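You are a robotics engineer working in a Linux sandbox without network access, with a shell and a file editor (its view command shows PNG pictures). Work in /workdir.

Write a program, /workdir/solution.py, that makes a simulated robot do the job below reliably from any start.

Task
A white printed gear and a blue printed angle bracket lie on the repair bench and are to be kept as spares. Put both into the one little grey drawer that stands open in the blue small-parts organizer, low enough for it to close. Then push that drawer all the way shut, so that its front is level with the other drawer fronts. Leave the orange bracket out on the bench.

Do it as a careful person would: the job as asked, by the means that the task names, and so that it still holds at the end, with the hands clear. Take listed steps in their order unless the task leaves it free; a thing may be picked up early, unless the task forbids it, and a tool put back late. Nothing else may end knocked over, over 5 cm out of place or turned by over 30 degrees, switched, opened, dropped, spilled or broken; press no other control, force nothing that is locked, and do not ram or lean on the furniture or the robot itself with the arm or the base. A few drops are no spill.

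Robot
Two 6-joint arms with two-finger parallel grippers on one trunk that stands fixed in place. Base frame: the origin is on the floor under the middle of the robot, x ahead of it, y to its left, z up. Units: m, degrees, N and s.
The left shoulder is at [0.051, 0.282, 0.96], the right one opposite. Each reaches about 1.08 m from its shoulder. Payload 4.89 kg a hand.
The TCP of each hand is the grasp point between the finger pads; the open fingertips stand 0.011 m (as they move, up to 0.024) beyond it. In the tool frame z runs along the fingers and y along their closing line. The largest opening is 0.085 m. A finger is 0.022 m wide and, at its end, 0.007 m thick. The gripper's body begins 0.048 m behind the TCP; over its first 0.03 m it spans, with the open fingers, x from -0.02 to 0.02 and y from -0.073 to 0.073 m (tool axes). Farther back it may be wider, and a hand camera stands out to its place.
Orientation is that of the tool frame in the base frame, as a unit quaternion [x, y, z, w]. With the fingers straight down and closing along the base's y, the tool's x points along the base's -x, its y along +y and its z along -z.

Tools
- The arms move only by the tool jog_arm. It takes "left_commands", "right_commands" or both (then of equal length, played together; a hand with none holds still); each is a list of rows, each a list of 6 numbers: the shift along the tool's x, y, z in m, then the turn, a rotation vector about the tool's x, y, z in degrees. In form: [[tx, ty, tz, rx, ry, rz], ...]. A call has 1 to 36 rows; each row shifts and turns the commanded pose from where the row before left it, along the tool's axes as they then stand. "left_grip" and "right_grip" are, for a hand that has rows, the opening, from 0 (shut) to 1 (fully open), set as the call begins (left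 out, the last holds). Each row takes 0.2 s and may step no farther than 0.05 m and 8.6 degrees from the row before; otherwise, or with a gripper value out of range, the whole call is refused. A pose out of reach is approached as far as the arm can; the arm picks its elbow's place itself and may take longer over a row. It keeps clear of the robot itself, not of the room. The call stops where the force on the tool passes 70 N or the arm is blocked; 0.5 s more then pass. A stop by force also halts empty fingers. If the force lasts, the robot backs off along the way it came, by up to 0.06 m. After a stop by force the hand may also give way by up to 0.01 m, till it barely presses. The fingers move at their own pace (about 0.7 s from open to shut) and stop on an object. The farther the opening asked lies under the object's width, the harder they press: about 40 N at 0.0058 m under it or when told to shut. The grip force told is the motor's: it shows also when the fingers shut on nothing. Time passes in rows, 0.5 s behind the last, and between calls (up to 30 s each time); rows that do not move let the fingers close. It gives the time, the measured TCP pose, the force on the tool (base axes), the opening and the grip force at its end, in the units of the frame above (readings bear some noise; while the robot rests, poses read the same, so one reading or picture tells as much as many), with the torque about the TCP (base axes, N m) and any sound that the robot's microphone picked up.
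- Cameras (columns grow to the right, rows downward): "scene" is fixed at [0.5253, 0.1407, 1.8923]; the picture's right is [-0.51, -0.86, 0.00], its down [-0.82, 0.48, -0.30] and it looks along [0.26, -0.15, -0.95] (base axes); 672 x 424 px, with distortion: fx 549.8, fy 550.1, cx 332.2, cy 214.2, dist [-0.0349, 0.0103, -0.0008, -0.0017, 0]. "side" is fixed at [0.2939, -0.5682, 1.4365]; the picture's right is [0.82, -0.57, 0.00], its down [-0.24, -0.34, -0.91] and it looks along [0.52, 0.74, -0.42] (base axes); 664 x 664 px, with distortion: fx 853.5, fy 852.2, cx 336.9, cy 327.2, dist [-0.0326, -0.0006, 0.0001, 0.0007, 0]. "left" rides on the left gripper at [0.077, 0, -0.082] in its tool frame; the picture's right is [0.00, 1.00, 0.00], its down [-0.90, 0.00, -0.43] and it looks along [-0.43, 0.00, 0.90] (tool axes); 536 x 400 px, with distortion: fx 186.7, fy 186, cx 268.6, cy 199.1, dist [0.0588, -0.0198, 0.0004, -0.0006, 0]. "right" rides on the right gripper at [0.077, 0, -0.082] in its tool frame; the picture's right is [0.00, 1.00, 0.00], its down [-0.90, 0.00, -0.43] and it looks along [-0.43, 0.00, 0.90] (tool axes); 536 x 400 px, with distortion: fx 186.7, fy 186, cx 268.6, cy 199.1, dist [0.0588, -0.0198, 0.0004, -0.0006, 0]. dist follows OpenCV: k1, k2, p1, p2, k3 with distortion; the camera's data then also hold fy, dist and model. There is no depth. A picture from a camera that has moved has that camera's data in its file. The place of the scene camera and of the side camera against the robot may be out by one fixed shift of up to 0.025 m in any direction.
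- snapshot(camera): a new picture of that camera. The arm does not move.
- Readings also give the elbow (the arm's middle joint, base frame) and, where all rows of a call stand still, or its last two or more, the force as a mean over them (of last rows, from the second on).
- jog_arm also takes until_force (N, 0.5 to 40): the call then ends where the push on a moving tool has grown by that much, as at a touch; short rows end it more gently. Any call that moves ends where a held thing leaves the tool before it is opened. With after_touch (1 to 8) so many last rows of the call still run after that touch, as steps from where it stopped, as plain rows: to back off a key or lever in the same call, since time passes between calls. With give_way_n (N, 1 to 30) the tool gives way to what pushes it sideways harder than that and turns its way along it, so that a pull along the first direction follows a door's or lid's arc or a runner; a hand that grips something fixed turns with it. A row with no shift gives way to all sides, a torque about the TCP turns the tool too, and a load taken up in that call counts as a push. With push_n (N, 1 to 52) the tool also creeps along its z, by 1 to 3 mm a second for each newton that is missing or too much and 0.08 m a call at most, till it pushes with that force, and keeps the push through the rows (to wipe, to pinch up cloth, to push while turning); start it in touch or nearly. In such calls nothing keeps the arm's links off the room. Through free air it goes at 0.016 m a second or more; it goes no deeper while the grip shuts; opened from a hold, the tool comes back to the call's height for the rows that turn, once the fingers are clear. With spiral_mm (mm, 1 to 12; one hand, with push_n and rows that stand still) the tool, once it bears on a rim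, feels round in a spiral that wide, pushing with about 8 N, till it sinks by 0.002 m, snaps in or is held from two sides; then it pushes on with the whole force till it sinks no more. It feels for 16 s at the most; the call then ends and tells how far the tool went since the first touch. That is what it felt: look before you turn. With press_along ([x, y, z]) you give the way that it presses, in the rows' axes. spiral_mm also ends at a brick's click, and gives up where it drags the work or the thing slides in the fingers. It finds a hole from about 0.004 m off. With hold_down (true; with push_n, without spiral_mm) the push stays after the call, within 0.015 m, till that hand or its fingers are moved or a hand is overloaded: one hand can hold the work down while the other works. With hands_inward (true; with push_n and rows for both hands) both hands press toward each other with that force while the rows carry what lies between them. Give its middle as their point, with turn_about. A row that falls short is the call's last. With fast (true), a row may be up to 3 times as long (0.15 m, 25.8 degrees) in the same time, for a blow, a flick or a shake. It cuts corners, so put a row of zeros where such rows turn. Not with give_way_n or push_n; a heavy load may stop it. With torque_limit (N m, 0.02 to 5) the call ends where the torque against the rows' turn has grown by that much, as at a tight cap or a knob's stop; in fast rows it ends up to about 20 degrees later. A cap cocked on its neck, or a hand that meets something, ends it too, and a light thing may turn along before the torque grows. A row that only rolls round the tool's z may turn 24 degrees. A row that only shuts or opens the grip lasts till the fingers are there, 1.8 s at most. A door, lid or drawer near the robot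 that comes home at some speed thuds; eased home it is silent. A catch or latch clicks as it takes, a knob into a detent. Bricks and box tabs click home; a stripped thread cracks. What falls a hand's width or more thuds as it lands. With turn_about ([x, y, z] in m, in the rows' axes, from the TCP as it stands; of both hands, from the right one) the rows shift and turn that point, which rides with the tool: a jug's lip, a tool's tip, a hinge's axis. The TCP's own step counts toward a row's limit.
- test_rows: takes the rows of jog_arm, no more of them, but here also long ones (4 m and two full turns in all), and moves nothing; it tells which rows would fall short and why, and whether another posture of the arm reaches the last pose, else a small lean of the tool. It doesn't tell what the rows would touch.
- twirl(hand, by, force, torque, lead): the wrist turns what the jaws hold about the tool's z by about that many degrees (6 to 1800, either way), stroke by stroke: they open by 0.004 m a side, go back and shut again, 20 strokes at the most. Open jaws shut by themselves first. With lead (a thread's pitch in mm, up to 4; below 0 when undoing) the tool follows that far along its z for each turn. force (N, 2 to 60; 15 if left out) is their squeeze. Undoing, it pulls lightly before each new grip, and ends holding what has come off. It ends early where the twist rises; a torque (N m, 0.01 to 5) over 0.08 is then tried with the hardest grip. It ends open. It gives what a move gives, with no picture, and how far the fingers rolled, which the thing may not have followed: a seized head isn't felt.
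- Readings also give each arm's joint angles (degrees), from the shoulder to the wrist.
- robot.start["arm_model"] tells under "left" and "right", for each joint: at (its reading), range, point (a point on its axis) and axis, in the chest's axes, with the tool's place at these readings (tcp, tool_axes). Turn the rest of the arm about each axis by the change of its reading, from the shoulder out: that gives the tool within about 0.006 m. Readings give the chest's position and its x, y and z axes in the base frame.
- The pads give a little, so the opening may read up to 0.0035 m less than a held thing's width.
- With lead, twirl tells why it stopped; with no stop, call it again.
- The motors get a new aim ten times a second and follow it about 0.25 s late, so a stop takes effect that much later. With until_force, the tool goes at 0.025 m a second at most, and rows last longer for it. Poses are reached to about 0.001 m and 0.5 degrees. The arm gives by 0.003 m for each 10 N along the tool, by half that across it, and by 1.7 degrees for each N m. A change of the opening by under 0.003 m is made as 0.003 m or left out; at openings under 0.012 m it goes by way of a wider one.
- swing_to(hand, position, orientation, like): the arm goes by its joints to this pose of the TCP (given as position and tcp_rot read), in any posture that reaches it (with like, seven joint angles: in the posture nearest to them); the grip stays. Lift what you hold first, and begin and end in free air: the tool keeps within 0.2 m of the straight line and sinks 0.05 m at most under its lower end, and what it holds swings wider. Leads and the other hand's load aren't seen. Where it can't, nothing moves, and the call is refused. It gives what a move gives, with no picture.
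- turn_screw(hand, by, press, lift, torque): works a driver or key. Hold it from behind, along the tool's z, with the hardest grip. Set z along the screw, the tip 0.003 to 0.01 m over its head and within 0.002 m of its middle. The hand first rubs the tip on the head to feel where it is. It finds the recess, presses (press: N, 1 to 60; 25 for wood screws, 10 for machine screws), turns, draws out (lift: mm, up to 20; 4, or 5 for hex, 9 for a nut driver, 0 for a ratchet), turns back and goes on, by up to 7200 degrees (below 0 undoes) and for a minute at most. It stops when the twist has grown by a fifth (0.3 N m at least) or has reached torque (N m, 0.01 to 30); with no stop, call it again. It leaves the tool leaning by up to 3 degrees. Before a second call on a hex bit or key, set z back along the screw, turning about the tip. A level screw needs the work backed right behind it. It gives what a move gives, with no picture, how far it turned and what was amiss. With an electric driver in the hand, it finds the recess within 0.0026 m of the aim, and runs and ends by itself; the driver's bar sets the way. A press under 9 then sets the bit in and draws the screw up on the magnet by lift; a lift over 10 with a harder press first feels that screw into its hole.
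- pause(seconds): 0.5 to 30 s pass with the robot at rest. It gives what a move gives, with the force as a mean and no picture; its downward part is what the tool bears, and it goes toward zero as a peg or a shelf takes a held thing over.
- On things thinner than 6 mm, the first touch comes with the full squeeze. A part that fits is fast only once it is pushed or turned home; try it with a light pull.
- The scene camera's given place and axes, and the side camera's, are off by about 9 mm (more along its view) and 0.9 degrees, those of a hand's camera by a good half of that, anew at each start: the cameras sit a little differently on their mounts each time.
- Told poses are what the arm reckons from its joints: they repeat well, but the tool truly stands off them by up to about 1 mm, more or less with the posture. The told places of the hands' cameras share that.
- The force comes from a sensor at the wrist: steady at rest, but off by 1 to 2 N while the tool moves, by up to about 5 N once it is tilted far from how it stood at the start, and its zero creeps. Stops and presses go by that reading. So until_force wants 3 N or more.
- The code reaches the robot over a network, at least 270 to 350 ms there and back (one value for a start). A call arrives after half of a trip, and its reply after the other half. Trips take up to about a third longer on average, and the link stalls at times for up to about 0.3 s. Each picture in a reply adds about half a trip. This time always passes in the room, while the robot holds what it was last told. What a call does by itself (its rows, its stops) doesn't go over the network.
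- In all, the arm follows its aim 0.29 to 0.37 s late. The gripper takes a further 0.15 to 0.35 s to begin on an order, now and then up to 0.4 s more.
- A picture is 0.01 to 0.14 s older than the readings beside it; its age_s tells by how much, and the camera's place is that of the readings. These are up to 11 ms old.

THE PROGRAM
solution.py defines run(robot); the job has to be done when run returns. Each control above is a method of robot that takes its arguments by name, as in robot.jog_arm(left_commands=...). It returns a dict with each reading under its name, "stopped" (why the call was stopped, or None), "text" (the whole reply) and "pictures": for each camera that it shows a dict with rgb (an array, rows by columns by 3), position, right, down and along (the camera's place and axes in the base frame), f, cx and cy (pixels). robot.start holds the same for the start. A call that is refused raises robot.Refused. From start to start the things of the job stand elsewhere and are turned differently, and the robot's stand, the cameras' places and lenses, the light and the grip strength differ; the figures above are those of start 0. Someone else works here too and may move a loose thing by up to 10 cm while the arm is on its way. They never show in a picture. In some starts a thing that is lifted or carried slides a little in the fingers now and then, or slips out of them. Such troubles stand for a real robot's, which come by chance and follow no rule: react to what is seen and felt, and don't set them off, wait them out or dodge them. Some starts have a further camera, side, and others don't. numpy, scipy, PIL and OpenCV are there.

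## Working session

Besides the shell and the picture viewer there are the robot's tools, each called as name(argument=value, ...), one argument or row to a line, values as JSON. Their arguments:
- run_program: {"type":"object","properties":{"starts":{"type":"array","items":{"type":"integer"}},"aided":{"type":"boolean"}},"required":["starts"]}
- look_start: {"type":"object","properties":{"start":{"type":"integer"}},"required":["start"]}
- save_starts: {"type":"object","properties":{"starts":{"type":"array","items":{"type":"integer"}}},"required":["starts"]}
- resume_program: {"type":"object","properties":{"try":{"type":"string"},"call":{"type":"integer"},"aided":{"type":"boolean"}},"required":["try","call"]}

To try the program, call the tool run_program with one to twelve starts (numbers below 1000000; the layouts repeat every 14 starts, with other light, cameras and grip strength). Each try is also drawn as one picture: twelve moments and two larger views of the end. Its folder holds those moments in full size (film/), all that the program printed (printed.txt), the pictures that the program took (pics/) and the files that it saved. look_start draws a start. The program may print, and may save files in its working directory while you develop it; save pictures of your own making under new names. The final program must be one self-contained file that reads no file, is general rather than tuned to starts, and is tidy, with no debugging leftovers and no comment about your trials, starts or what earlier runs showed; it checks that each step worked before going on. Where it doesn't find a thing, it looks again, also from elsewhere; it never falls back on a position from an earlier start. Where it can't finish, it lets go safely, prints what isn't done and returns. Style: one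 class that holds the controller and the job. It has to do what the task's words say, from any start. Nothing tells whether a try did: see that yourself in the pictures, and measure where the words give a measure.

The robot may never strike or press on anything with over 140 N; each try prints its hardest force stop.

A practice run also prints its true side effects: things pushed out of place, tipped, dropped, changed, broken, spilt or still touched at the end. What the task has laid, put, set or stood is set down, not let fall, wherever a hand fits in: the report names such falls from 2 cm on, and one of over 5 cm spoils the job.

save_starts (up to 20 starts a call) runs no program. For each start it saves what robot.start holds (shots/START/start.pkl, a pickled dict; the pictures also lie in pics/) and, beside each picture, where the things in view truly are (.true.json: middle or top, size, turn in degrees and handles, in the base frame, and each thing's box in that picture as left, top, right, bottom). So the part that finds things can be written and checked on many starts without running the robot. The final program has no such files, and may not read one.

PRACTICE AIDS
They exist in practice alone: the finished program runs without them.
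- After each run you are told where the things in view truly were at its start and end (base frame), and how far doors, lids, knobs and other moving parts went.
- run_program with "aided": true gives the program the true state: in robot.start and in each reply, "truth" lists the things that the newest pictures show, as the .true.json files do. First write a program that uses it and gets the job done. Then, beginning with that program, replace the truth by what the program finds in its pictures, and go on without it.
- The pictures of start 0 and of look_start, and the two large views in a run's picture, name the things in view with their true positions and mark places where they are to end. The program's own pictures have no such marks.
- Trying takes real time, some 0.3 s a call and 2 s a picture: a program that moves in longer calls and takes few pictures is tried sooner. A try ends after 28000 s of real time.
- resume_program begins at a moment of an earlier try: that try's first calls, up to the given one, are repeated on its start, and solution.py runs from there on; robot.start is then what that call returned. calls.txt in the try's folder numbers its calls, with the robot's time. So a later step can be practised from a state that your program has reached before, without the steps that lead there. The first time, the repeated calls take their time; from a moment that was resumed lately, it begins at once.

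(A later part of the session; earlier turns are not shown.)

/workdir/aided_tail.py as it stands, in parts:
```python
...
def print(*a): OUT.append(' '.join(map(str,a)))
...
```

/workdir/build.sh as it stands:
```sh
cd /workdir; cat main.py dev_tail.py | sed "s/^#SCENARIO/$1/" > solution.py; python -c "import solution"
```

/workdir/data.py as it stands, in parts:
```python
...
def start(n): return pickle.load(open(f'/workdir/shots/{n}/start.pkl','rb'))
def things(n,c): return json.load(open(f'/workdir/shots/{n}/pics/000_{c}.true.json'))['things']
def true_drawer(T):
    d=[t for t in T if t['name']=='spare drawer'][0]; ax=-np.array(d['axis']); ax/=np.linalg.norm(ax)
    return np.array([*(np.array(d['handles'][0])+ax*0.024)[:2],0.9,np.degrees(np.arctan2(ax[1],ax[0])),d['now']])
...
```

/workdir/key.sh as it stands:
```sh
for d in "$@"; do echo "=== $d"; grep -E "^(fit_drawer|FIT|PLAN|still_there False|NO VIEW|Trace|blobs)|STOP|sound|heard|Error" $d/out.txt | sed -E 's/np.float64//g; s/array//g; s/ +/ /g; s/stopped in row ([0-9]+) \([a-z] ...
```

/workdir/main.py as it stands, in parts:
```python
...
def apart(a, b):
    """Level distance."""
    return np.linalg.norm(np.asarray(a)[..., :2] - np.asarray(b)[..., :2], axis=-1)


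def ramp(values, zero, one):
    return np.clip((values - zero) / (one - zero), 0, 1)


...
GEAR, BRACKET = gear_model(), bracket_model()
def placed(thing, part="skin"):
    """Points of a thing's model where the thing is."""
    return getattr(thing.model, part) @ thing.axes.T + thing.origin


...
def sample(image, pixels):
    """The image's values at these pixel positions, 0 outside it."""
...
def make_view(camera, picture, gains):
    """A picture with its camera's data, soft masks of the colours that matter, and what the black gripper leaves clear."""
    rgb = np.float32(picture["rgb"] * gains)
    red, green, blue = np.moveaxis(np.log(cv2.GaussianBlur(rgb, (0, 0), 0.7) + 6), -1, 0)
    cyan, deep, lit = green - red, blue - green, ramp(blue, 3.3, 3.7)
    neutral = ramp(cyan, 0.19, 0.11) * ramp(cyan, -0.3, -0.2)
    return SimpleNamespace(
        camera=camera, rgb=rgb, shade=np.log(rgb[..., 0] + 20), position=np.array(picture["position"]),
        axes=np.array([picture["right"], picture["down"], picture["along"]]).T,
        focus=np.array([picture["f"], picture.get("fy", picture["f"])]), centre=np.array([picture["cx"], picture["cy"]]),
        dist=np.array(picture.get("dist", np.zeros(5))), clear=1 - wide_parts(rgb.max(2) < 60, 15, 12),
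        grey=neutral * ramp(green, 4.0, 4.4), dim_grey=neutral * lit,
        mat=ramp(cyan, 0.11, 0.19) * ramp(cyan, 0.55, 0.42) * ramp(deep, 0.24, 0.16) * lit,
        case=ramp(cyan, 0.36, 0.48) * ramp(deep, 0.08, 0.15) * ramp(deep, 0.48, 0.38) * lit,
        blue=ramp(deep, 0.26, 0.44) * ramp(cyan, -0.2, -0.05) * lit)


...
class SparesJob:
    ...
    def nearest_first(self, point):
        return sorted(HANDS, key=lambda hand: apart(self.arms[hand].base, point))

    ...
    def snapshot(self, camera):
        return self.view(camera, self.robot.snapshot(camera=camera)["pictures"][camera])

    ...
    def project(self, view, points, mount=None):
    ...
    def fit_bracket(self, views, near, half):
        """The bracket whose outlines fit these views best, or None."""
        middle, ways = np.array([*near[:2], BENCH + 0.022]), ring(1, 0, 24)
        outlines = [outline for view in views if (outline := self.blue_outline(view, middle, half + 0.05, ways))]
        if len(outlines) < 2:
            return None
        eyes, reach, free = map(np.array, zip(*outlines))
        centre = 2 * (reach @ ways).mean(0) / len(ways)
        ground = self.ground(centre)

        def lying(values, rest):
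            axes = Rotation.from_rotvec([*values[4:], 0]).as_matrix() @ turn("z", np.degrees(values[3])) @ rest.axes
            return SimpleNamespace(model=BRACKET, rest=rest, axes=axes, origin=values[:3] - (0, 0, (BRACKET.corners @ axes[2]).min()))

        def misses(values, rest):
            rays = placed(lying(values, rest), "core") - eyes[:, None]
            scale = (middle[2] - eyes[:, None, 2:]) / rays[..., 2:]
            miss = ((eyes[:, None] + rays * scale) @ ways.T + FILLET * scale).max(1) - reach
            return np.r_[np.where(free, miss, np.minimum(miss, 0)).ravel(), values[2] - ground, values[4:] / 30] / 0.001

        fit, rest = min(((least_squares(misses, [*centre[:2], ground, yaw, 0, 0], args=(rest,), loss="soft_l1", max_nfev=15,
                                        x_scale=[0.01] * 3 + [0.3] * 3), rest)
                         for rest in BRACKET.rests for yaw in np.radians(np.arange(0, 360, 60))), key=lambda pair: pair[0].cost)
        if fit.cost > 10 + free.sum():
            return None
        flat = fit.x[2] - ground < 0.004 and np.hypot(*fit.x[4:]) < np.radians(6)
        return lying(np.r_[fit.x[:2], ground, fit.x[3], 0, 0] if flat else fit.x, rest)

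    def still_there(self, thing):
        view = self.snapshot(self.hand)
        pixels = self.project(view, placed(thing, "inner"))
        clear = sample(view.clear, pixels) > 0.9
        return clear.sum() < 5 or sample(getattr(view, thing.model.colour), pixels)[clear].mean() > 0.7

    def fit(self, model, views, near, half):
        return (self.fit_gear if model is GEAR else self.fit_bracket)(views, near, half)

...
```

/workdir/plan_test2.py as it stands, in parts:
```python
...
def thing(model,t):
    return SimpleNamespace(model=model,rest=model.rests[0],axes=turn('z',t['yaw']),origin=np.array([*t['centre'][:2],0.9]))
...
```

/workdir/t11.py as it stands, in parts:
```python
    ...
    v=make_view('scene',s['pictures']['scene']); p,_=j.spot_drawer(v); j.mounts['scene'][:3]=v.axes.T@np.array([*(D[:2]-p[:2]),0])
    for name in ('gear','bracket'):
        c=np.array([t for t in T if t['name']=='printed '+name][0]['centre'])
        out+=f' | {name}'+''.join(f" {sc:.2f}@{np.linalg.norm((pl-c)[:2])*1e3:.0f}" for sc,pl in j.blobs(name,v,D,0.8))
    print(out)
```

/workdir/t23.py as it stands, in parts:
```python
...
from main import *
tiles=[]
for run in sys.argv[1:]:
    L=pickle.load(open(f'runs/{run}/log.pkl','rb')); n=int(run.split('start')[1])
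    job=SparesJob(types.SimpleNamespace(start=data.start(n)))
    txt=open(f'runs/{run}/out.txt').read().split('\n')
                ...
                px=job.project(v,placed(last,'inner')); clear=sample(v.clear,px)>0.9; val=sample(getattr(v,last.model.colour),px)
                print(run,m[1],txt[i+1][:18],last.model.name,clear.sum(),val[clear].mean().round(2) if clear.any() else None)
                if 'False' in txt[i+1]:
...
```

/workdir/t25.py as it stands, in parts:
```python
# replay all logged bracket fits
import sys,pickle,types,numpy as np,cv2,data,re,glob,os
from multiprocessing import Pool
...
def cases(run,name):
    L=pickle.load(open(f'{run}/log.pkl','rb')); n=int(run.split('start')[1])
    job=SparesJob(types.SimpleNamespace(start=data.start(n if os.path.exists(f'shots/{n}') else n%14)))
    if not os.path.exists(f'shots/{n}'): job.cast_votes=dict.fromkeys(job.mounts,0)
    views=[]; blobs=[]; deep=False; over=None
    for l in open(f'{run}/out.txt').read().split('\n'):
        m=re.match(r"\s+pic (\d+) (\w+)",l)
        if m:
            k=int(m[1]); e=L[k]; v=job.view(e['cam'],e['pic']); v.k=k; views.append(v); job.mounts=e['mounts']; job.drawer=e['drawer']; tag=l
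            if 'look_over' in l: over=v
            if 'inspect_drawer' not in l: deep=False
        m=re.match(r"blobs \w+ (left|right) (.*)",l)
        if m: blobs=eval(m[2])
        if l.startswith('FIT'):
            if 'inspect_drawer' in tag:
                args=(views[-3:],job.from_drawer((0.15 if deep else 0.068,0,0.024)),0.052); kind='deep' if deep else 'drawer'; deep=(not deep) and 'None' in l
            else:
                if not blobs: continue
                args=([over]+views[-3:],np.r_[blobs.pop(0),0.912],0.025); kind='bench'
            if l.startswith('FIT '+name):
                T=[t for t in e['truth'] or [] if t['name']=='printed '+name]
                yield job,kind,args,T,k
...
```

View /workdir/v/a.png

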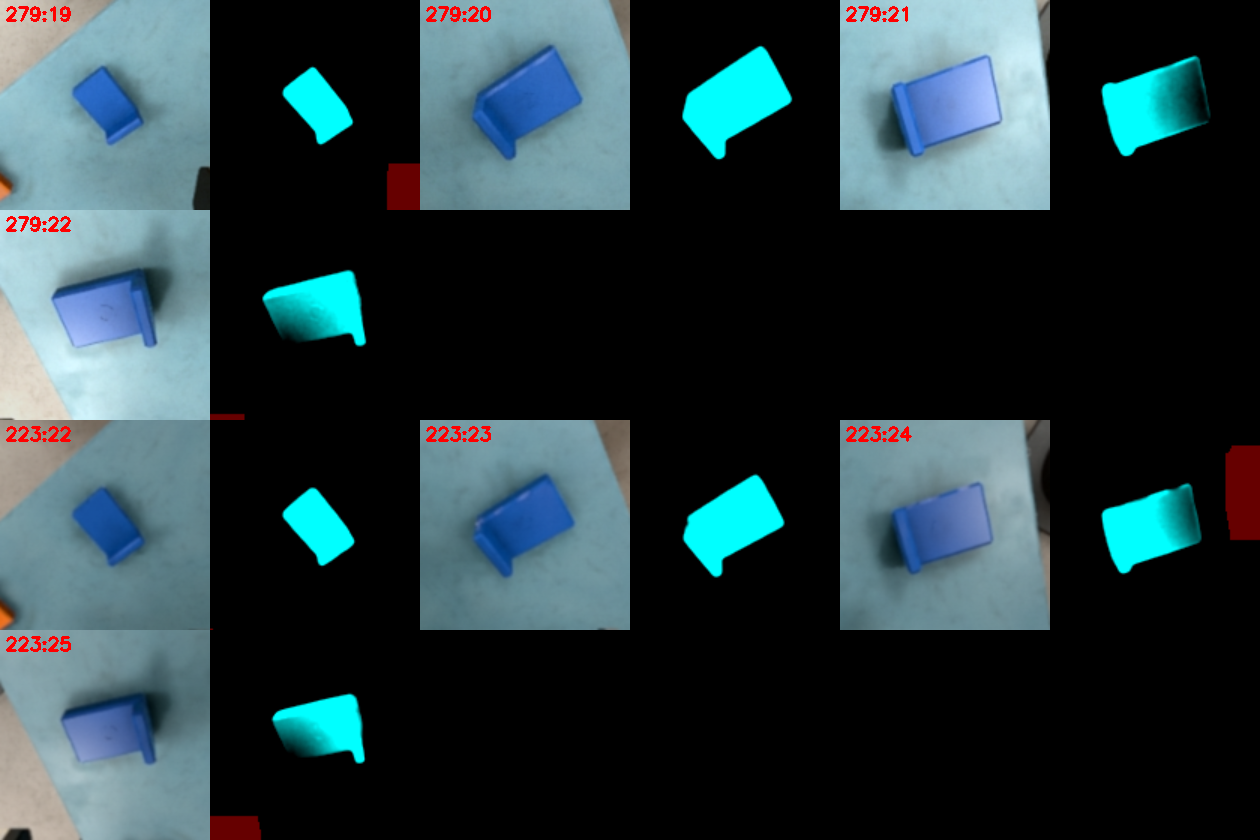

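```bash
cd /workdir && python - <<'E'
s=open('main.py').read()
s=s.replace('''    neutral = ramp(cyan, 0.19, 0.11) * ramp(cyan, -0.3, -0.2)
''','''    neutral = ramp(cyan, 0.19, 0.11) * ramp(cyan, -0.3, -0.2)
    blue_in_glare = ramp(deep - 0.6 * cyan, 0.07, 0.13) * ramp(cyan, 0.25, 0.15) * ramp(blue, 4.8, 5.0)
''')
s=s.replace('''blue=ramp(deep, 0.26, 0.44) * ramp(cyan, -0.2, -0.05) * lit)''','''blue=np.maximum(ramp(deep, 0.26, 0.44), blue_in_glare) * ramp(cyan, -0.2, -0.05) * lit)''')
s=s.replace("if fit.cost > 10 + free.sum():","if fit.cost > 120 + 2 * free.sum():")
old=s[s.index("    def still_there(self, thing):"):s.index("    def fit(self, model, views, near, half):")]
new='''    def still_there(self, thing):
        """Whether the hand's camera shows the thing's colour, and no bare bench, where the thing should be."""
        view = self.snapshot(self.hand)
        pixels = self.project(view, placed(thing, "inner"))
        own = sample(view.dim_grey if thing.model is GEAR else view.blue, pixels)
        return own.mean() > 0.3 and (sample(view.mat, pixels) * (1 - own)).mean() < 0.2

'''
s=s.replace(old,new)
open('main.py','w').write(s)
t=open('t23.py').read()
t=t.replace("print(run,m[1],txt[i+1][:18],last.model.name,clear.sum(),val[clear].mean().round(2) if clear.any() else None)",
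"own=sample(v.dim_grey if last.model is GEAR else v.blue,px); T=[t for t in e['truth'] if t['name']=='printed '+last.model.name]; S.append((run,m[1],last.model.name,round(float(own.mean()),2),round(float((sample(v.mat,px)*(1-own)).mean()),2),round(min([float(apart(t['centre'],last.origin)) for t in T]+[1]),3)))")
t=t.replace("tiles=[]","tiles=[]; S=[]").replace("data.start(n)","data.start(n if os.path.exists(f'shots/{n}') else n%14)").replace("import sys,","import os,sys,")
t=t[:t.index("tiles+=")]+'''
for name in ('gear','bracket'):
    A=[s for s in S if s[2]==name and s[5]<0.014]; B=[s for s in S if s[2]==name and s[5]>=0.014]
    print(name,len(A),'there: lowest own',sorted(A,key=lambda s:s[3])[:3],'\\n   highest mat',sorted(A,key=lambda s:-s[4])[:3])
    print(name,len(B),'gone: highest own',sorted(B,key=lambda s:-s[3])[:3],'\\n   lowest mat',sorted(B,key=lambda s:s[4])[:3])
'''
open('t26.py','w').write(t)
E
python t25.py; python t26.py $(ls runs | grep -E "^0(0[6-9]|1)")
```

```text
bench 81 cost pct [18.  30.6 43.2] err mm [1. 2. 3.]
drawer 48 cost pct [ 7.1 22.2 61. ] err mm [2.1 3.2 4.2]
('006_start0', 22, 'bench', True) cost 21 free 72 views 4 err 3.0
('007_start3', 21, 'drawer', True) cost 6 free 32 views 3 err 3.5
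('008_start20', 27, 'drawer', True) cost 7 free 27 views 3 err 3.0
('008_start8', 24, 'drawer', True) cost 12 free 33 views 3 err 4.2
('009_start0', 25, 'bench', True) cost 22 free 72 views 4 err 3.0
('009_start13', 78, 'drawer', True) cost 49 free 54 views 3 err 2.3
('009_start3', 34, 'drawer', True) cost 34 free 54 views 3 err 4.2
('010_start13', 80, 'bench', True) cost 29 free 96 views 4 err None
('010_start13', 85, 'drawer', True) cost 15 free 47 views 3 err None
('010_start5', 50, 'drawer', True) cost 9 free 34 views 3 err 3.1
('012_start8', 36, 'drawer', True) cost 11 free 23 views 3 err 3.7
('013_start10', 36, 'drawer', True) cost 10 free 11 views 3 err 3.0
('019_start220', 24, 'drawer', True) cost 61 free 20 views 3 err 3.8
('019_start220', 34, 'bench', False) cost 1681 free 73 views 4 err None
('019_start220', 37, 'bench', False) cost 1822 free 67 views 4 err None
('019_start220', 41, 'bench', False) cost 1417 free 50 views 4 err None
gear 76 there: lowest own [('013_start5', '19', 'gear', 0.47, 0.0, 0.002), ('013_start13', '21', 'gear', 0.67, 0.0, 0.0), ('019_start245', '15', 'gear', 0.72, 0.0, 0.001)] 
   highest mat [('006_start0', '15', 'gear', 0.88, 0.0, 0.001), ('006_start2', '15', 'gear', 1.0, 0.0, 0.001), ('007_start1', '9', 'gear', 0.98, 0.0, 0.001)]
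gear 21 gone: highest own [('009_start13', '45', 'gear', 1.0, 0.0, 1), ('009_start13', '51', 'gear', 1.0, 0.0, 1), ('009_start13', '57', 'gear', 1.0, 0.0, 1)] 
   lowest mat [('009_start13', '45', 'gear', 1.0, 0.0, 1), ('009_start13', '51', 'gear', 1.0, 0.0, 1), ('009_start13', '57', 'gear', 1.0, 0.0, 1)]
bracket 69 there: lowest own [('008_start20', '18', 'bracket', 0.47, 0.0, 0.001), ('007_start6', '18', 'bracket', 0.52, 0.0, 0.002), ('009_start6', '24', 'bracket', 0.65, 0.0, 0.002)] 
   highest mat [('009_start0', '27', 'bracket', 0.74, 0.07, 0.004), ('006_start0', '24', 'bracket', 0.83, 0.04, 0.003), ('009_start13', '69', 'bracket', 0.92, 0.01, 0.0)]
bracket 9 gone: highest own [('009_start13', '75', 'bracket', 1.0, 0.0, 0.018), ('013_start5', '46', 'bracket', 1.0, 0.0, 0.017), ('010_start13', '82', 'bracket', 0.94, 0.0, 1)] 
   lowest mat [('009_start13', '75', 'bracket', 1.0, 0.0, 0.018), ('010_start13', '82', 'bracket', 0.94, 0.0, 1), ('013_start5', '46', 'bracket', 1.0, 0.0, 0.017)]
```

```bash
cd /workdir && sed -i 's/return own.mean() > 0.3 and/return own.mean() > 0.2 and/' main.py; cat > t27.py <<'E'
# sharpness / brightness of the working hand's camera
import types,numpy as np,cv2,data,pickle
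from main import *
R=[]
for n in list(range(20))+list(range(200,300)):
    s=data.start(n); job=SparesJob(types.SimpleNamespace(start=s))
    D=data.true_drawer(sum((data.things(n,c) for c in s['pictures']),[])); h=job.nearest_first(D)[0]
    g=np.float32(s['pictures'][h]['rgb'][...,1])
    def grad(s):
        b=cv2.GaussianBlur(g,(0,0),s); return np.hypot(cv2.Sobel(b,-1,1,0),cv2.Sobel(b,-1,0,1))
    a,b=grad(0.5),grad(2.0); top=(b>np.percentile(b,97))&(b>=cv2.dilate(b,np.ones((3,3)))*0.97)
    dark=np.median(g[360:,180:360])
    R.append((n,h[0],float(np.median(a[top]/b[top])),float(dark),float(np.percentile(g,99)),len(s['pictures'])))
for k,name in((2,'sharp'),(3,'black level'),(4,'white level')):
    S=sorted(R,key=lambda r:r[k]); print(name,[(r[0],r[1],round(r[k],2)) for r in S[:7]],'...',round(S[60][k],2),'...',[(r[0],r[1],round(r[k],2)) for r in S[-5:]])
print({r[0]:round(r[2],2) for r in R if r[0] in(279,223,220,245,207,244,253,259)}, set(r[5] for r in R))
E
python t27.py; grep -h "^fit_drawer" runs/0{06,07,08,09,1?}_*/out.txt | awk '{k=$2" "$3" "$4; s[k]=s[k]" "$6} END{for(k in s) print k":"s[k]}' | python -c "
import sys
for l in sys.stdin:
    k,v=l.split(':'); v=sorted(map(float,v.split())); print(k,len(v),[x for x in v if x>0.3][:14],v[len(v)//2])"
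```

```text
sharp [(15, 'l', 1.72), (204, 'r', 1.72), (219, 'r', 1.73), (268, 'r', 1.73), (206, 'r', 1.73), (216, 'l', 1.74), (241, 'r', 1.75)] ... 2.09 ... [(233, 'r', 2.44), (200, 'l', 2.44), (232, 'r', 2.46), (224, 'l', 2.46), (215, 'r', 2.48)]
black level [(245, 'r', 3.0), (206, 'r', 4.0), (222, 'r', 4.0), (255, 'r', 4.0), (272, 'l', 4.0), (282, 'r', 4.0), (1, 'l', 5.0)] ... 11.0 ... [(231, 'r', 171.0), (5, 'r', 172.0), (216, 'l', 183.0), (228, 'l', 190.0), (247, 'r', 190.0)]
white level [(241, 'r', 154.0), (219, 'r', 160.0), (272, 'l', 160.0), (234, 'r', 161.0), (222, 'r', 164.0), (276, 'r', 167.0), (12, 'r', 169.0)] ... 198.0 ... [(296, 'r', 244.0), (228, 'l', 245.0), (242, 'l', 252.0), (216, 'l', 254.0), (239, 'l', 255.0)]
{207: 2.25, 220: 2.3, 223: 1.85, 244: 2.2, 245: 2.13, 253: 2.43, 259: 2.04, 279: 2.07} {4}
4 True True 48 [0.88, 0.89, 0.89, 0.89, 0.89, 0.89, 0.89, 0.89, 0.9, 0.9, 0.9, 0.9, 0.9, 0.9] 0.92
3 False True 8 [0.91, 0.92, 0.92, 0.93, 0.93, 0.93, 0.94, 0.94] 0.93
3 True True 4 [0.92, 0.92, 0.93, 0.93] 0.93
1 True True 69 [0.61, 0.67, 0.7, 0.83, 0.83, 0.84, 0.85, 0.85, 0.86, 0.86, 0.86, 0.86, 0.86, 0.86] 0.87
3 False False 116 [0.5, 0.55, 0.61, 0.61, 0.63, 0.66, 0.69, 0.69, 0.7, 0.71, 0.72, 0.73, 0.73, 0.74] 0.93
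2 True False 26 [0.86, 0.86, 0.86, 0.86, 0.86, 0.87, 0.87, 0.88, 0.89, 0.89, 0.9, 0.9, 0.9, 0.9] 0.9
2 False False 22 [0.79, 0.8, 0.83, 0.84, 0.85, 0.85, 0.85, 0.87, 0.88, 0.89, 0.9, 0.9, 0.91, 0.91] 0.9
```

```bash
cd /workdir && bash build.sh ""
```

```text
(no output)
```

run_program(
  starts=[204,219,268,206,216,241,239,242],
  aided=true,
)

```text
start 204: the program ran to its end; ended at 185 s after 72 calls; force stops 0; side effects: none; picture: runs/020_start204/film.png
truly, at the start (base frame, m): printed gear middle [0.625, -0.071, 0.909], turned 139.0 degrees; spare compartment top [0.934, -0.004, 0.908], turned -90.0 degrees; printed bracket middle [0.717, -0.164, 0.918], turned -140.0 degrees; spare drawer middle [0.947, -0.004, 0.925], slid to 0.13 (shut 0.0, open 0.16); pliers middle [0.668, 0.143, 0.908], turned -20.0 degrees; printed bracket middle [0.697, -0.25, 0.918], turned 180.0 degrees
truly, at the end (base frame, m): printed gear middle [1.069, -0.004, 0.917], turned 125.0 degrees; printed bracket middle [1.015, 0.013, 0.926], turned -90.0 degrees; spare drawer middle [1.077, -0.004, 0.925], slid to -0.0 (shut 0.0, open 0.16); wire brush middle [0.643, -0.483, 0.918], turned 178.0 degrees; cross screwdriver middle [0.65, 0.4, 0.915], turned -75.0 degrees; printed bracket middle [0.697, -0.25, 0.918], turned 180.0 degrees; hex key set middle [0.65, 0.65, 0.914], turned -90.0 degrees
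truly, parts that move: spare drawer slides from 0 (shut) to 160 (open) mm: 130 at the start, -0 to 130 on the way, -0 at the end; spring drawer slides from 0 (shut) to 160 (open) mm: 0 at the start, 0 to 0 on the way, 0 at the end; desiccant drawer slides from 0 (shut) to 160 (open) mm: 0 at the start, 0 to 0 on the way, 0 at the end; pulley drawer slides from 0 (shut) to 160 (open) mm: 0 at the start, 0 to 0 on the way, 0 at the end; board drawer slides from 0 (shut) to 160 (open) mm: 0 at the start, 0 to 0 on the way, 0 at the end; saver drawer slides from 0 (shut) to 160 (open) mm: 0 at the start, 0 to 0 on the way, 0 at the end; bearing drawer slides from 0 (shut) to 160 (open) mm: 0 at the start, 0 to 0 on the way, 0 at the end; thumbwheel drawer slides from 0 (shut) to 160 (open) mm: 0 at the start, 0 to 0 on the way, 0 at the end
Done: the gear and the bracket are in the drawer, and it is shut.

start 219: the program ran to its end; ended at 211 s after 85 calls; force stops 0; side effects: none; picture: runs/020_start219/film.png
truly, at the start (base frame, m): printed gear middle [0.638, -0.076, 0.909], turned -28.0 degrees; spare compartment top [0.984, -0.054, 0.908], turned -90.0 degrees; printed bracket middle [0.692, -0.161, 0.918], turned -169.0 degrees; spare drawer middle [0.997, -0.054, 0.925], slid to 0.13 (shut 0.0, open 0.16); pliers middle [0.718, 0.092, 0.908], turned -20.0 degrees; printed bracket middle [0.732, -0.3, 0.918], turned 180.0 degrees; cross screwdriver middle [0.7, 0.35, 0.915], turned -75.0 degrees; wire brush middle [0.693, -0.533, 0.918], turned 178.0 degrees
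truly, at the end (base frame, m): printed gear middle [1.122, -0.047, 0.917], turned -37.0 degrees; spare compartment top [1.114, -0.054, 0.908], turned -90.0 degrees; printed bracket middle [1.064, -0.038, 0.926], turned -90.0 degrees; spare drawer middle [1.127, -0.054, 0.925], slid to -0.0 (shut 0.0, open 0.16); wire brush middle [0.693, -0.533, 0.918], turned 178.0 degrees; cross screwdriver middle [0.7, 0.35, 0.915], turned -75.0 degrees; printed bracket middle [0.732, -0.3, 0.918], turned 180.0 degrees; hex key set middle [0.7, 0.6, 0.914], turned -90.0 degrees
truly, parts that move: spare drawer slides from 0 (shut) to 160 (open) mm: 130 at the start, -0 to 130 on the way, -0 at the end; spring drawer slides from 0 (shut) to 160 (open) mm: 0 at the start, 0 to 0 on the way, 0 at the end; pulley drawer slides from 0 (shut) to 160 (open) mm: 0 at the start, 0 to 0 on the way, 0 at the end; desiccant drawer slides from 0 (shut) to 160 (open) mm: 0 at the start, 0 to 0 on the way, 0 at the end; board drawer slides from 0 (shut) to 160 (open) mm: 0 at the start, 0 to 0 on the way, 0 at the end; saver drawer slides from 0 (shut) to 160 (open) mm: 0 at the start, 0 to 0 on the way, 0 at the end; bearing drawer slides from 0 (shut) to 160 (open) mm: 0 at the start, 0 to 0 on the way, 0 at the end; thumbwheel drawer slides from 0 (shut) to 160 (open) mm: 0 at the start, 0 to 0 on the way, 0 at the end
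Done: the gear and the bracket are in the drawer, and it is shut.

start 268: the program ran to its end; ended at 178 s after 72 calls; force stops 0; side effects: none; picture: runs/020_start268/film.png
truly, at the start (base frame, m): printed gear middle [0.722, -0.112, 0.909], turned 156.0 degrees; spare compartment top [0.984, -0.054, 0.908], turned -90.0 degrees; printed bracket middle [0.627, -0.329, 0.918], turned 41.0 degrees; spare drawer middle [0.997, -0.054, 0.925], slid to 0.13 (shut 0.0, open 0.16); pliers middle [0.718, 0.092, 0.908], turned -20.0 degrees; printed bracket middle [0.7, -0.435, 0.918], turned 180.0 degrees; cross screwdriver middle [0.7, 0.35, 0.915], turned -75.0 degrees; wire brush middle [0.693, -0.533, 0.918], turned 178.0 degrees
truly, at the end (base frame, m): printed gear middle [1.122, -0.055, 0.917], turned 139.0 degrees; spare compartment top [1.114, -0.054, 0.908], turned -90.0 degrees; printed bracket middle [1.065, -0.07, 0.926], turned 91.0 degrees; spare drawer middle [1.127, -0.054, 0.925], slid to -0.0 (shut 0.0, open 0.16); wire brush middle [0.693, -0.533, 0.918], turned 178.0 degrees; printed bracket middle [0.7, -0.435, 0.918], turned 180.0 degrees; cross screwdriver middle [0.7, 0.35, 0.915], turned -75.0 degrees; hex key set middle [0.7, 0.6, 0.914], turned -90.0 degrees
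truly, parts that move: spare drawer slides from 0 (shut) to 160 (open) mm: 130 at the start, -0 to 130 on the way, -0 at the end; spring drawer slides from 0 (shut) to 160 (open) mm: 0 at the start, 0 to 0 on the way, 0 at the end; desiccant drawer slides from 0 (shut) to 160 (open) mm: 0 at the start, 0 to 0 on the way, 0 at the end; pulley drawer slides from 0 (shut) to 160 (open) mm: 0 at the start, 0 to 0 on the way, 0 at the end; board drawer slides from 0 (shut) to 160 (open) mm: 0 at the start, 0 to 0 on the way, 0 at the end; saver drawer slides from 0 (shut) to 160 (open) mm: 0 at the start, 0 to 0 on the way, 0 at the end; bearing drawer slides from 0 (shut) to 160 (open) mm: 0 at the start, 0 to 0 on the way, 0 at the end; thumbwheel drawer slides from 0 (shut) to 160 (open) mm: 0 at the start, 0 to 0 on the way, 0 at the end
Done: the gear and the bracket are in the drawer, and it is shut.

start 206: the program ran to its end; ended at 312 s after 123 calls; force stops 0; side effects: none; picture: runs/020_start206/film.png
truly, at the start (base frame, m): printed gear middle [0.628, -0.05, 0.909], turned -86.0 degrees; spare compartment top [0.984, -0.004, 0.908], turned -90.0 degrees; printed bracket middle [0.742, -0.304, 0.918], turned -79.0 degrees; spare drawer middle [0.997, -0.004, 0.925], slid to 0.13 (shut 0.0, open 0.16); printed bracket middle [0.661, -0.25, 0.918], turned 180.0 degrees; wire brush middle [0.693, -0.483, 0.918], turned 178.0 degrees; pliers middle [0.718, 0.142, 0.908], turned -20.0 degrees
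truly, at the end (base frame, m): printed gear middle [1.12, 0.002, 0.917], turned -93.0 degrees; printed bracket middle [1.065, -0.004, 0.928], turned -68.0 degrees; spare drawer middle [1.127, -0.004, 0.925], slid to -0.0 (shut 0.0, open 0.16); wire brush middle [0.693, -0.483, 0.918], turned 178.0 degrees; cross screwdriver middle [0.7, 0.4, 0.915], turned -75.0 degrees; printed bracket middle [0.661, -0.25, 0.918], turned 180.0 degrees
truly, parts that move: spare drawer slides from 0 (shut) to 160 (open) mm: 130 at the start, -0 to 130 on the way, -0 at the end; spring drawer slides from 0 (shut) to 160 (open) mm: 0 at the start, 0 to 0 on the way, 0 at the end; desiccant drawer slides from 0 (shut) to 160 (open) mm: 0 at the start, 0 to 0 on the way, 0 at the end; pulley drawer slides from 0 (shut) to 160 (open) mm: 0 at the start, 0 to 0 on the way, 0 at the end; board drawer slides from 0 (shut) to 160 (open) mm: 0 at the start, 0 to 0 on the way, 0 at the end; saver drawer slides from 0 (shut) to 160 (open) mm: 0 at the start, 0 to 0 on the way, 0 at the end; bearing drawer slides from 0 (shut) to 160 (open) mm: 0 at the start, 0 to 0 on the way, 0 at the end; thumbwheel drawer slides from 0 (shut) to 160 (open) mm: 0 at the start, 0 to 0 on the way, 0 at the end
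Trouble: there is no clear way to take the bracket
Done: the gear and the bracket are in the drawer, and it is shut.

start 216: the program ran to its end; ended at 199 s after 72 calls; force stops 0; side effects: none; picture: runs/020_start216/film.png
truly, at the start (base frame, m): printed gear middle [0.833, 0.243, 0.909], turned 92.0 degrees; spare compartment top [1.084, 0.296, 0.908], turned -90.0 degrees; printed bracket middle [0.8, -0.149, 0.918], turned 173.0 degrees; spare drawer middle [1.097, 0.296, 0.925], slid to 0.13 (shut 0.0, open 0.16)
truly, at the end (base frame, m): printed gear middle [1.217, 0.296, 0.917], turned 93.0 degrees; spare compartment top [1.214, 0.296, 0.908], turned -90.0 degrees; printed bracket middle [1.163, 0.311, 0.926], turned -90.0 degrees; spare drawer middle [1.227, 0.296, 0.925], slid to -0.0 (shut 0.0, open 0.16); belt pulley middle [0.77, -0.46, 0.908], turned 180.0 degrees
truly, parts that move: spare drawer slides from 0 (shut) to 160 (open) mm: 130 at the start, -0 to 130 on the way, -0 at the end; spring drawer slides from 0 (shut) to 160 (open) mm: 0 at the start, 0 to 0 on the way, 0 at the end; pulley drawer slides from 0 (shut) to 160 (open) mm: 0 at the start, 0 to 0 on the way, 0 at the end; desiccant drawer slides from 0 (shut) to 160 (open) mm: 0 at the start, 0 to 0 on the way, 0 at the end; board drawer slides from 0 (shut) to 160 (open) mm: 0 at the start, 0 to 0 on the way, 0 at the end; bearing drawer slides from 0 (shut) to 160 (open) mm: 0 at the start, 0 to 0 on the way, 0 at the end; saver drawer slides from 0 (shut) to 160 (open) mm: 0 at the start, 0 to 0 on the way, 0 at the end; thumbwheel drawer slides from 0 (shut) to 160 (open) mm: 0 at the start, 0 to 0 on the way, 0 at the end
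Done: the gear and the bracket are in the drawer, and it is shut.

start 241: the program ran to its end; ended at 224 s after 85 calls; force stops 0; side effects: none; picture: runs/020_start241/film.png
truly, at the start (base frame, m): printed gear middle [0.701, -0.198, 0.909], turned -38.0 degrees; spare compartment top [1.034, -0.054, 0.908], turned -90.0 degrees; printed bracket middle [0.803, -0.193, 0.918], turned -121.0 degrees; spare drawer middle [1.047, -0.054, 0.925], slid to 0.13 (shut 0.0, open 0.16); new brass nozzle middle [0.74, -0.39, 0.904], turned -180.0 degrees; printed bracket middle [0.75, -0.434, 0.918], turned -180.0 degrees; wire brush middle [0.743, -0.533, 0.918], turned 178.0 degrees
truly, at the end (base frame, m): printed gear middle [1.168, -0.055, 0.917], turned -62.0 degrees; spare compartment top [1.164, -0.054, 0.908], turned -90.0 degrees; printed bracket middle [1.112, -0.047, 0.926], turned -90.0 degrees; spare drawer middle [1.177, -0.054, 0.925], slid to -0.0 (shut 0.0, open 0.16); wire brush middle [0.743, -0.533, 0.918], turned 178.0 degrees; printed bracket middle [0.75, -0.434, 0.918], turned -180.0 degrees; new brass nozzle middle [0.74, -0.39, 0.904], turned -180.0 degrees; cross screwdriver middle [0.75, 0.35, 0.915], turned -75.0 degrees
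truly, parts that move: spare drawer slides from 0 (shut) to 160 (open) mm: 130 at the start, -0 to 130 on the way, -0 at the end; spring drawer slides from 0 (shut) to 160 (open) mm: 0 at the start, 0 to 0 on the way, 0 at the end; pulley drawer slides from 0 (shut) to 160 (open) mm: 0 at the start, 0 to 0 on the way, 0 at the end; desiccant drawer slides from 0 (shut) to 160 (open) mm: 0 at the start, 0 to 0 on the way, 0 at the end; board drawer slides from 0 (shut) to 160 (open) mm: 0 at the start, 0 to 0 on the way, 0 at the end; saver drawer slides from 0 (shut) to 160 (open) mm: 0 at the start, 0 to 0 on the way, 0 at the end; bearing drawer slides from 0 (shut) to 160 (open) mm: 0 at the start, 0 to 0 on the way, 0 at the end; thumbwheel drawer slides from 0 (shut) to 160 (open) mm: 0 at the start, 0 to 0 on the way, 0 at the end
Done: the gear and the bracket are in the drawer, and it is shut.

start 239: the program ran to its end; ended at 394 s after 156 calls; force stops 0; side effects: none; picture: runs/020_start239/film.png
truly, at the start (base frame, m): printed gear middle [-0.014, 0.67, 0.909], turned 66.0 degrees; spare compartment top [0.004, 0.984, 0.908], turned 0.0 degrees; printed bracket middle [0.276, 0.68, 0.918], turned -151.0 degrees; spare drawer middle [0.004, 0.997, 0.925], slid to 0.13 (shut 0.0, open 0.16)
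truly, at the end (base frame, m): printed gear middle [0.003, 1.115, 0.917], turned -16.0 degrees; spare compartment top [0.004, 1.114, 0.908], turned 0.0 degrees; printed bracket middle [-0.003, 1.058, 0.926], turned 0.0 degrees; spare drawer middle [0.004, 1.127, 0.925], slid to -0.0 (shut 0.0, open 0.16); wire brush middle [0.483, 0.693, 0.918], turned -92.0 degrees
truly, parts that move: spare drawer slides from 0 (shut) to 160 (open) mm: 130 at the start, -0 to 130 on the way, -0 at the end; spring drawer slides from 0 (shut) to 160 (open) mm: 0 at the start, 0 to 0 on the way, 0 at the end; desiccant drawer slides from 0 (shut) to 160 (open) mm: 0 at the start, 0 to 0 on the way, 0 at the end; pulley drawer slides from 0 (shut) to 160 (open) mm: 0 at the start, 0 to 0 on the way, 0 at the end; board drawer slides from 0 (shut) to 160 (open) mm: 0 at the start, 0 to 0 on the way, 0 at the end; saver drawer slides from 0 (shut) to 160 (open) mm: 0 at the start, 0 to 0 on the way, 0 at the end; bearing drawer slides from 0 (shut) to 160 (open) mm: 0 at the start, 0 to 0 on the way, 0 at the end; thumbwheel drawer slides from 0 (shut) to 160 (open) mm: 0 at the start, 0 to 0 on the way, 0 at the end
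Done: the gear and the bracket are in the drawer, and it is shut.

start 242: the program ran to its end; ended at 181 s after 72 calls; force stops 0; side effects: none; picture: runs/020_start242/film.png
truly, at the start (base frame, m): printed gear middle [0.603, 0.037, 0.909], turned 14.0 degrees; spare compartment top [0.934, 0.146, 0.908], turned -90.0 degrees; printed bracket middle [0.698, 0.0, 0.918], turned 69.0 degrees; spare drawer middle [0.947, 0.146, 0.925], slid to 0.13 (shut 0.0, open 0.16); pliers middle [0.668, 0.292, 0.908], turned -20.0 degrees; printed bracket middle [0.62, -0.1, 0.918], turned 180.0 degrees
truly, at the end (base frame, m): printed gear middle [1.071, 0.146, 0.917], turned 44.0 degrees; spare compartment top [1.064, 0.146, 0.908], turned -90.0 degrees; printed bracket middle [1.014, 0.13, 0.926], turned 90.0 degrees; spare drawer middle [1.077, 0.146, 0.925], slid to -0.0 (shut 0.0, open 0.16); wire brush middle [0.643, -0.333, 0.918], turned 178.0 degrees; ball bearing middle [0.65, -0.53, 0.903], turned 180.0 degrees; pliers middle [0.668, 0.292, 0.908], turned -20.0 degrees; belt pulley middle [0.62, -0.61, 0.908], turned 180.0 degrees; worn brass nozzle middle [0.75, -0.27, 0.974], turned -90.0 degrees; new brass nozzle middle [0.64, -0.19, 0.904], turned 180.0 degrees
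truly, parts that move: spare drawer slides from 0 (shut) to 160 (open) mm: 130 at the start, -0 to 130 on the way, -0 at the end; spring drawer slides from 0 (shut) to 160 (open) mm: 0 at the start, 0 to 0 on the way, 0 at the end; desiccant drawer slides from 0 (shut) to 160 (open) mm: 0 at the start, 0 to 0 on the way, 0 at the end; pulley drawer slides from 0 (shut) to 160 (open) mm: 0 at the start, 0 to 0 on the way, 0 at the end; board drawer slides from 0 (shut) to 160 (open) mm: 0 at the start, 0 to 0 on the way, 0 at the end; saver drawer slides from 0 (shut) to 160 (open) mm: 0 at the start, 0 to 0 on the way, 0 at the end; bearing drawer slides from 0 (shut) to 160 (open) mm: 0 at the start, 0 to 0 on the way, 0 at the end; thumbwheel drawer slides from 0 (shut) to 160 (open) mm: 0 at the start, 0 to 0 on the way, 0 at the end
Done: the gear and the bracket are in the drawer, and it is shut.
```

```bash
cd /workdir; for n in 206 239; do W=220 bash key.sh runs/020_start$n | grep -v "push_drawer" | sed -E 's/\[[-0-9. ]+\] \[[-0-9. ]+\] err/err/' | cut -c1-170; done; grep -h "^fit_drawer" runs/020_*/out.txt | awk '{k=$2" "$3" "$4; s[k]=s[k]" "$6} END{for(k in s) print k":"s[k]}'
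```

```text
=== runs/020_start206
Trace guess 0 [ 0.92 -0.0106 4.4 ]
fit_drawer 1 True True share 0.72 err [-0.0068 -0.0077 -0. 2.136 -0.0021] 0.2s
fit_drawer 1 True True share 0.91 err [ 0.0129 -0.0017 -0. -0.5969 -0.0009] 0.2s
fit_drawer 4 True True share 0.92 err [ 0.0015 0.0001 0. -0.1235 0.0001] 0.9s
blobs gear scene [[0.653, -0.046], [0.792, 0.136], [0.722, -0.869], [0.823, -0.294], [0.724, -0.547], [0.613, -0.703], [0.725, -0.672], [0.612, -0.634]]
blobs gear right [[0.631, -0.051]]
FIT gear (0, ([ 0.6295, -0.0497, 0.9 ]), 0, 'D', ([-0.2719, -0.0464, 0. ])) true [([0.628, -0.05, 0.909], -86.0, 0)] 0.6s
PLAN ('right', ([ 0.626, -0.051, 0.935, 15. , 15. ]), 0.018, (1.17), '->', ([0.08 , 0.005, 0.048]), 10, (35.0), (2.1)) 2.4s
 [64] r carry/carry/ease/move 10 {'until_force': 3.5} [ 0.9799 0.0005 0.9489 10.0105 35.1675] w 0.0177 F [-1.6, -0.7, -1.8] STOP r10 FORCE
fit_drawer 3 False False share 0.97 err [ 0.0009 0.0001 0. -0.1235 0.0003] 0.3s
FIT gear (0, ([0.9925, 0.0029, 0.908 ]), 0, 'D', ([0.0906, 0.007 , 0.008 ])) true [([0.991, 0.002, 0.917], -93.0, 0)] 0.8s
blobs bracket scene [[0.766, -0.303], [0.907, -0.601]]
blobs bracket right [[0.744, -0.306]]
FIT bracket (0, ([ 0.7436, -0.304 , 0.9 ]), -80, 'D', ([-0.1577, -0.3005, 0. ])) true [([0.742, -0.304, 0.918], -79.0, 0), ([0.661, -0.25, 0.918], 180.0, 0)] 0.3s
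PLAN ('right', ([ 0.749, -0.33 , 0.945, 10.14 , 20. ]), 0.008, (0.27), '->', ([ 0.032, -0.018, 0.054]), 0, (25.0), (2.99)) 2.1s
still_there False [[0.738, -0.354, 0.918], [0.661, -0.25, 0.918]]
blobs bracket right [[0.74, -0.357]]
FIT bracket (0, ([ 0.74 , -0.3546, 0.9 ]), -80, 'D', ([-0.1611, -0.3511, 0. ])) true [([0.738, -0.354, 0.918], -80.0, 0), ([0.661, -0.25, 0.918], 180.0, 0)] 0.3s
PLAN ('right', ([ 0.745, -0.38 , 0.945, 10.063, 20. ]), 0.008, (0.29), '->', ([ 0.032, -0.018, 0.054]), 0, (25.0), (2.99)) 2.2s
 [155] r carry/carry/travel/move 16 [ 0.8955 -0.0397 1.0331 0.3298 32.6301] w 0.0 F [-0.9, -1.1, -2.9] STOP r14 the held thing left the tool; the commanded pose is now th
fit_drawer 3 False False share 0.97 err [ 0.001 0.0001 0. -0.1235 0.0004] 0.2s
FIT bracket (4, ([ 0.9001, -0.0717, 0.93 ]), -148, 'D', ([-0.0018, -0.0678, 0.03 ])) true [([0.877, -0.089, 0.92], -55.0, 90), ([0.661, -0.25, 0.918], 180.0, 0)] 0.3s
fit_drawer 3 False False share 0.98 err [ 0.0018 0.0001 0. -0.1235 -0.0005] 0.3s
FIT bracket None true [([0.877, -0.089, 0.92], -55.0, 90)] 0.0s
fit_drawer 3 False False share 0.97 err [ 0.001 0.0001 0. -0.1235 0.0004] 0.3s
FIT bracket (4, ([ 0.9021, -0.0712, 0.93 ]), -155, 'D', ([ 0.0002, -0.0673, 0.03 ])) true [([0.877, -0.089, 0.92], -55.0, 90), ([0.661, -0.25, 0.918], 180.0, 0)] 0.3s
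PLAN None 0.0s
Error Traceback (most recent call last):
 raise RuntimeError(f"there is no clear way to take the {model.name}")
RuntimeError: there is no clear way to take the bracket
blobs bracket scene [[0.766, -0.303], [0.907, -0.601]]
blobs bracket right []
blobs bracket scene [[0.91, -0.085]]
blobs bracket right [[0.893, -0.085]]
FIT bracket (1, ([ 0.8943, -0.0777, 0.92 ]), -56, 'D', ([-0.0075, -0.0738, 0.02 ])) true [([0.877, -0.089, 0.92], -55.0, 90), ([0.661, -0.25, 0.918], 180.0, 0)] 0.3s
PLAN ('right', ([ 0.879, -0.12 , 0.946, 34.221, 20. ]), 0.008, (6.71), '->', ([ 0.029, -0.031, 0.06 ]), 20, (20.0), (5.54)) 3.4s
 [249] r carry/carry/ease/move 10 {'until_force': 3.5} [ 0.9302 -0.0344 0.9591 20.0486 20.1631] w 0.0081 F [-1.1, -0.8, -0.4] STOP r11 FORCE
fit_drawer 3 False False share 0.98 err [ 0.0014 0.0001 0. -0.1235 0. ] 0.2s
FIT bracket (1, ([0.953 , 0.0039, 0.928 ]), -66, 'D', ([0.0506, 0.0079, 0.028 ])) true [([0.937, -0.004, 0.928], -68.0, 90), ([0.661, -0.25, 0.918], 180.0, 0)] 0.3s
fit_drawer 2 True False share 0.91 err [ 0.0008 -0.0002 -0.0001 -0.1711 0. ] 0.3s
=== runs/020_start239
Trace guess 0 [ 0.0145 0.882 91.1427]
fit_drawer 1 True True share 0.79 err [ 0.0083 0.0034 -0. 0.0276 -0.0003] 0.2s
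fit_drawer 1 True True share 0.78 err [ 0.014 0.0003 -0. 0.3587 -0.001 ] 0.2s
fit_drawer 1 True True share 0.90 err [ 0.003 0.006 -0. -0.5072 0.0003] 0.2s
fit_drawer 4 True True share 0.93 err [ 0.0001 -0.0001 0.0001 0.3487 0.0005] 0.8s
blobs gear scene [[0.001, 0.654], [-0.117, 0.754], [0.574, 0.69], [0.899, 0.695], [0.311, 0.796], [0.094, 1.09], [0.46, 0.797], [0.705, 0.691]]
blobs gear left [[-0.012, 0.667], [0.132, 0.582]]
 [29] l inspect_bench/look/travel/move 4 [ -0.0593 0.652 1.0178 -130.6656 -4.9231] w 0.0851 F [0.1, -0.1, 0.5] STOP r5 the arm was blocked; the commanded pose is now the 
FIT gear (0, ([-0.0141, 0.6697, 0.9001]), 0, 'D', ([-0.2301, 0.0196, 0. ])) true [([-0.014, 0.67, 0.909], 66.0, 0)] 0.7s
PLAN ('left', ([ -0.012, 0.671, 0.935, 210. , 10. ]), 0.018, (1.05), '->', ([0.083, 0. , 0.047]), 0, (25.0), (1.29)) 4.3s
 [58] l stow/carry/carry/move 6 [ -0.0115 0.6716 0.988 -150.0041 10.1266] w 0.0 F [0.4, 0.3, -1.0] STOP r4 the held thing left the tool; the commanded pose is now the 
blobs gear left [[-0.011, 0.668], [-0.133, 0.764], [0.088, 0.587]]
 [68] l inspect_bench/look/travel/move 4 [ -0.0587 0.6525 1.0185 -130.9175 -4.7145] w 0.0848 F [0.0, -0.2, 0.2] STOP r5 the arm was blocked; the commanded pose is now the
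FIT gear (0, ([-0.0125, 0.6686, 0.9001]), 0, 'D', ([-0.2312, 0.018 , 0. ])) true [([-0.013, 0.669, 0.909], 72.0, 0)] 0.5s
PLAN ('left', ([ -0.01 , 0.67 , 0.935, 210. , 10. ]), 0.018, (1.06), '->', ([0.083, 0. , 0.047]), 0, (25.0), (1.29)) 4.0s
still_there False [[0.052, 0.706, 0.909]]
blobs gear left [[0.052, 0.703], [-0.133, 0.763], [0.104, 0.587]]
FIT gear (0, ([0.052 , 0.7051, 0.9001]), 0, 'D', ([-0.1951, -0.0467, 0. ])) true [([0.052, 0.706, 0.909], 71.0, 0)] 0.6s
PLAN ('left', ([ 0.055, 0.705, 0.935, 180. , 10. ]), 0.018, (0.84), '->', ([0.083, 0. , 0.047]), 0, (25.0), (1.29)) 4.5s
 [142] l carry/carry/ease/move 16 {'until_force': 5} [ 0.0028 0.9764 0.9596 -269.5344 24.9884] w 0.0 F [-1.4, 0.4, 0.8] STOP r16 the held thing left the tool; the command
fit_drawer 3 False False share 0.93 err [ 0.0001 -0.0003 0.0001 0.3487 0.0007] 0.3s
FIT gear (0, ([0.0027, 0.9839, 0.9081]), 0, 'D', ([0.0842, 0.0009, 0.008 ])) true [([0.003, 0.985, 0.917], -16.0, 0), ([-0.296, 1.084, 0.917], -31.0, 0)] 0.8s
blobs bracket scene [[0.294, 0.667]]
blobs bracket left [[0.275, 0.679]]
FIT bracket (0, ([0.2759, 0.6803, 0.9001]), -151, 'D', ([-0.2211, -0.2704, 0. ])) true [([0.276, 0.68, 0.918], -151.0, 0), ([0.189, 0.7, 0.918], -90.0, 0)] 0.3s
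PLAN ('left', ([ 0.254, 0.665, 0.944, -241.238, 10. ]), 0.008, (0.42), '->', ([0.027, 0.01 , 0.052]), 0, (10.0), (3.02)) 1.6s
 [192] l carry/carry/travel/move 13 [ 0.183 0.7283 1.0234 -249.1527 10.0321] w 0.0 F [-0.5, 0.2, 0.2] STOP r4 the held thing left the tool; the commanded pose is now the 
blobs bracket left [[0.251, 0.698]]
FIT bracket (0, ([0.2525, 0.6981, 0.9001]), -154, 'D', ([-0.2031, -0.2472, 0. ])) true [([0.252, 0.698, 0.918], -154.0, 0), ([0.189, 0.7, 0.918], -90.0, 0)] 0.3s
PLAN ('left', ([ 0.245, 0.694, 0.932, 26.043, -40. ]), 0.04, (6.26), '->', ([-0.189, -0.113, 0.032]), 40, (-40.0), (1.44)) 5.0s
 [236] l carry/carry/ease/move 18 {'until_force': 5} [ 0.1184 0.7111 0.9791 -229.6005 -39.7504] w 0.0399 F [-0.6, -0.6, 0.6] STOP r12 FORCE
 [237] l carry/carry/ease/move 35 {'until_force': 3.5} [ 0.1182 0.7111 0.9789 -229.5489 -39.8028] w 0.0399 F [-0.8, -0.7, 0.4] STOP r3 FORCE
 [246] l carry/carry/ease/move 15 {'until_force': 5} [ 0.2444 0.6943 0.9786 25.6508 -40.1428] w 0.0399 F [-0.9, 1.3, -2.4] STOP r10 FORCE
 [248] l carry/carry/ease/move 34 {'until_force': 3.5} [ 0.2443 0.6942 0.9771 25.6508 -40.1428] w 0.0399 F [-1.2, 1.1, -1.6] STOP r3 FORCE
blobs bracket left [[0.248, 0.695]]
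FIT bracket (0, ([0.2492, 0.696 , 0.9001]), -161, 'D', ([-0.2052, -0.2439, 0. ])) true [([0.249, 0.696, 0.918], -162.0, 0), ([0.189, 0.7, 0.918], -90.0, 0)] 0.3s
PLAN ('left', ([ 0.238, 0.692, 0.933, 18.777, -25. ]), 0.04, (7.33), '->', ([-0.174, -0.113, 0.034]), 40, (-20.0), (1.43)) 4.6s
 [299] l carry/carry/ease/move 10 {'until_force': 3.5} [ 0.1184 0.726 0.9346 -229.3753 -20.1386] w 0.0399 F [0.2, -0.2, 1.1] STOP r10 FORCE
blobs bracket left [[0.111, 0.735]]
FIT bracket (0, ([0.1106, 0.7355, 0.9001]), -49, 'D', ([-0.1648, -0.1055, 0. ])) true [([0.11, 0.736, 0.918], -50.0, 0), ([0.189, 0.7, 0.918], -90.0, 0)] 0.3s
PLAN ('left', ([ 0.13 , 0.718, 0.944, 41. , 10. ]), 0.008, (0.47), '->', ([ 0.033, -0.018, 0.052]), 0, (10.0), (3.02)) 1.5s
 [344] l carry/carry/ease/move 10 {'until_force': 3.5} [ 0.0217 0.9329 0.9528 -269.6107 10.0582] w 0.0079 F [-0.1, 0.1, 0.4] STOP r10 FORCE
fit_drawer 3 False False share 0.93 err [ 0.0001 -0.0003 0.0001 0.3487 0.0007] 0.2s
FIT bracket (0, ([-0.0031, 0.927 , 0.9081]), 1, 'D', ([0.0273, 0.007 , 0.008 ])) true [([-0.003, 0.928, 0.926], 0.0, 0)] 0.2s
fit_drawer 2 True False share 0.84 err [-0.0002 -0. 0.0006 0.2268 -0.0005] 0.4s
4 True True: 0.90 0.92 0.92 0.89 0.93 0.91 0.94 0.89
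1 True True: 0.68 0.67 0.66 0.40 0.42 0.17 0.73 0.87 0.72 0.91 0.92 0.90 0.79 0.78 0.90 0.87 0.92 0.91
3 False False: 0.97 0.98 0.97 0.97 0.98 0.97 0.98 0.92 0.93 0.86 0.84 0.93 0.93 0.97 0.97 0.84 0.88 0.90 0.89
2 True False: 0.94 0.91 0.91 0.89 0.84 0.92 0.88 0.88
```

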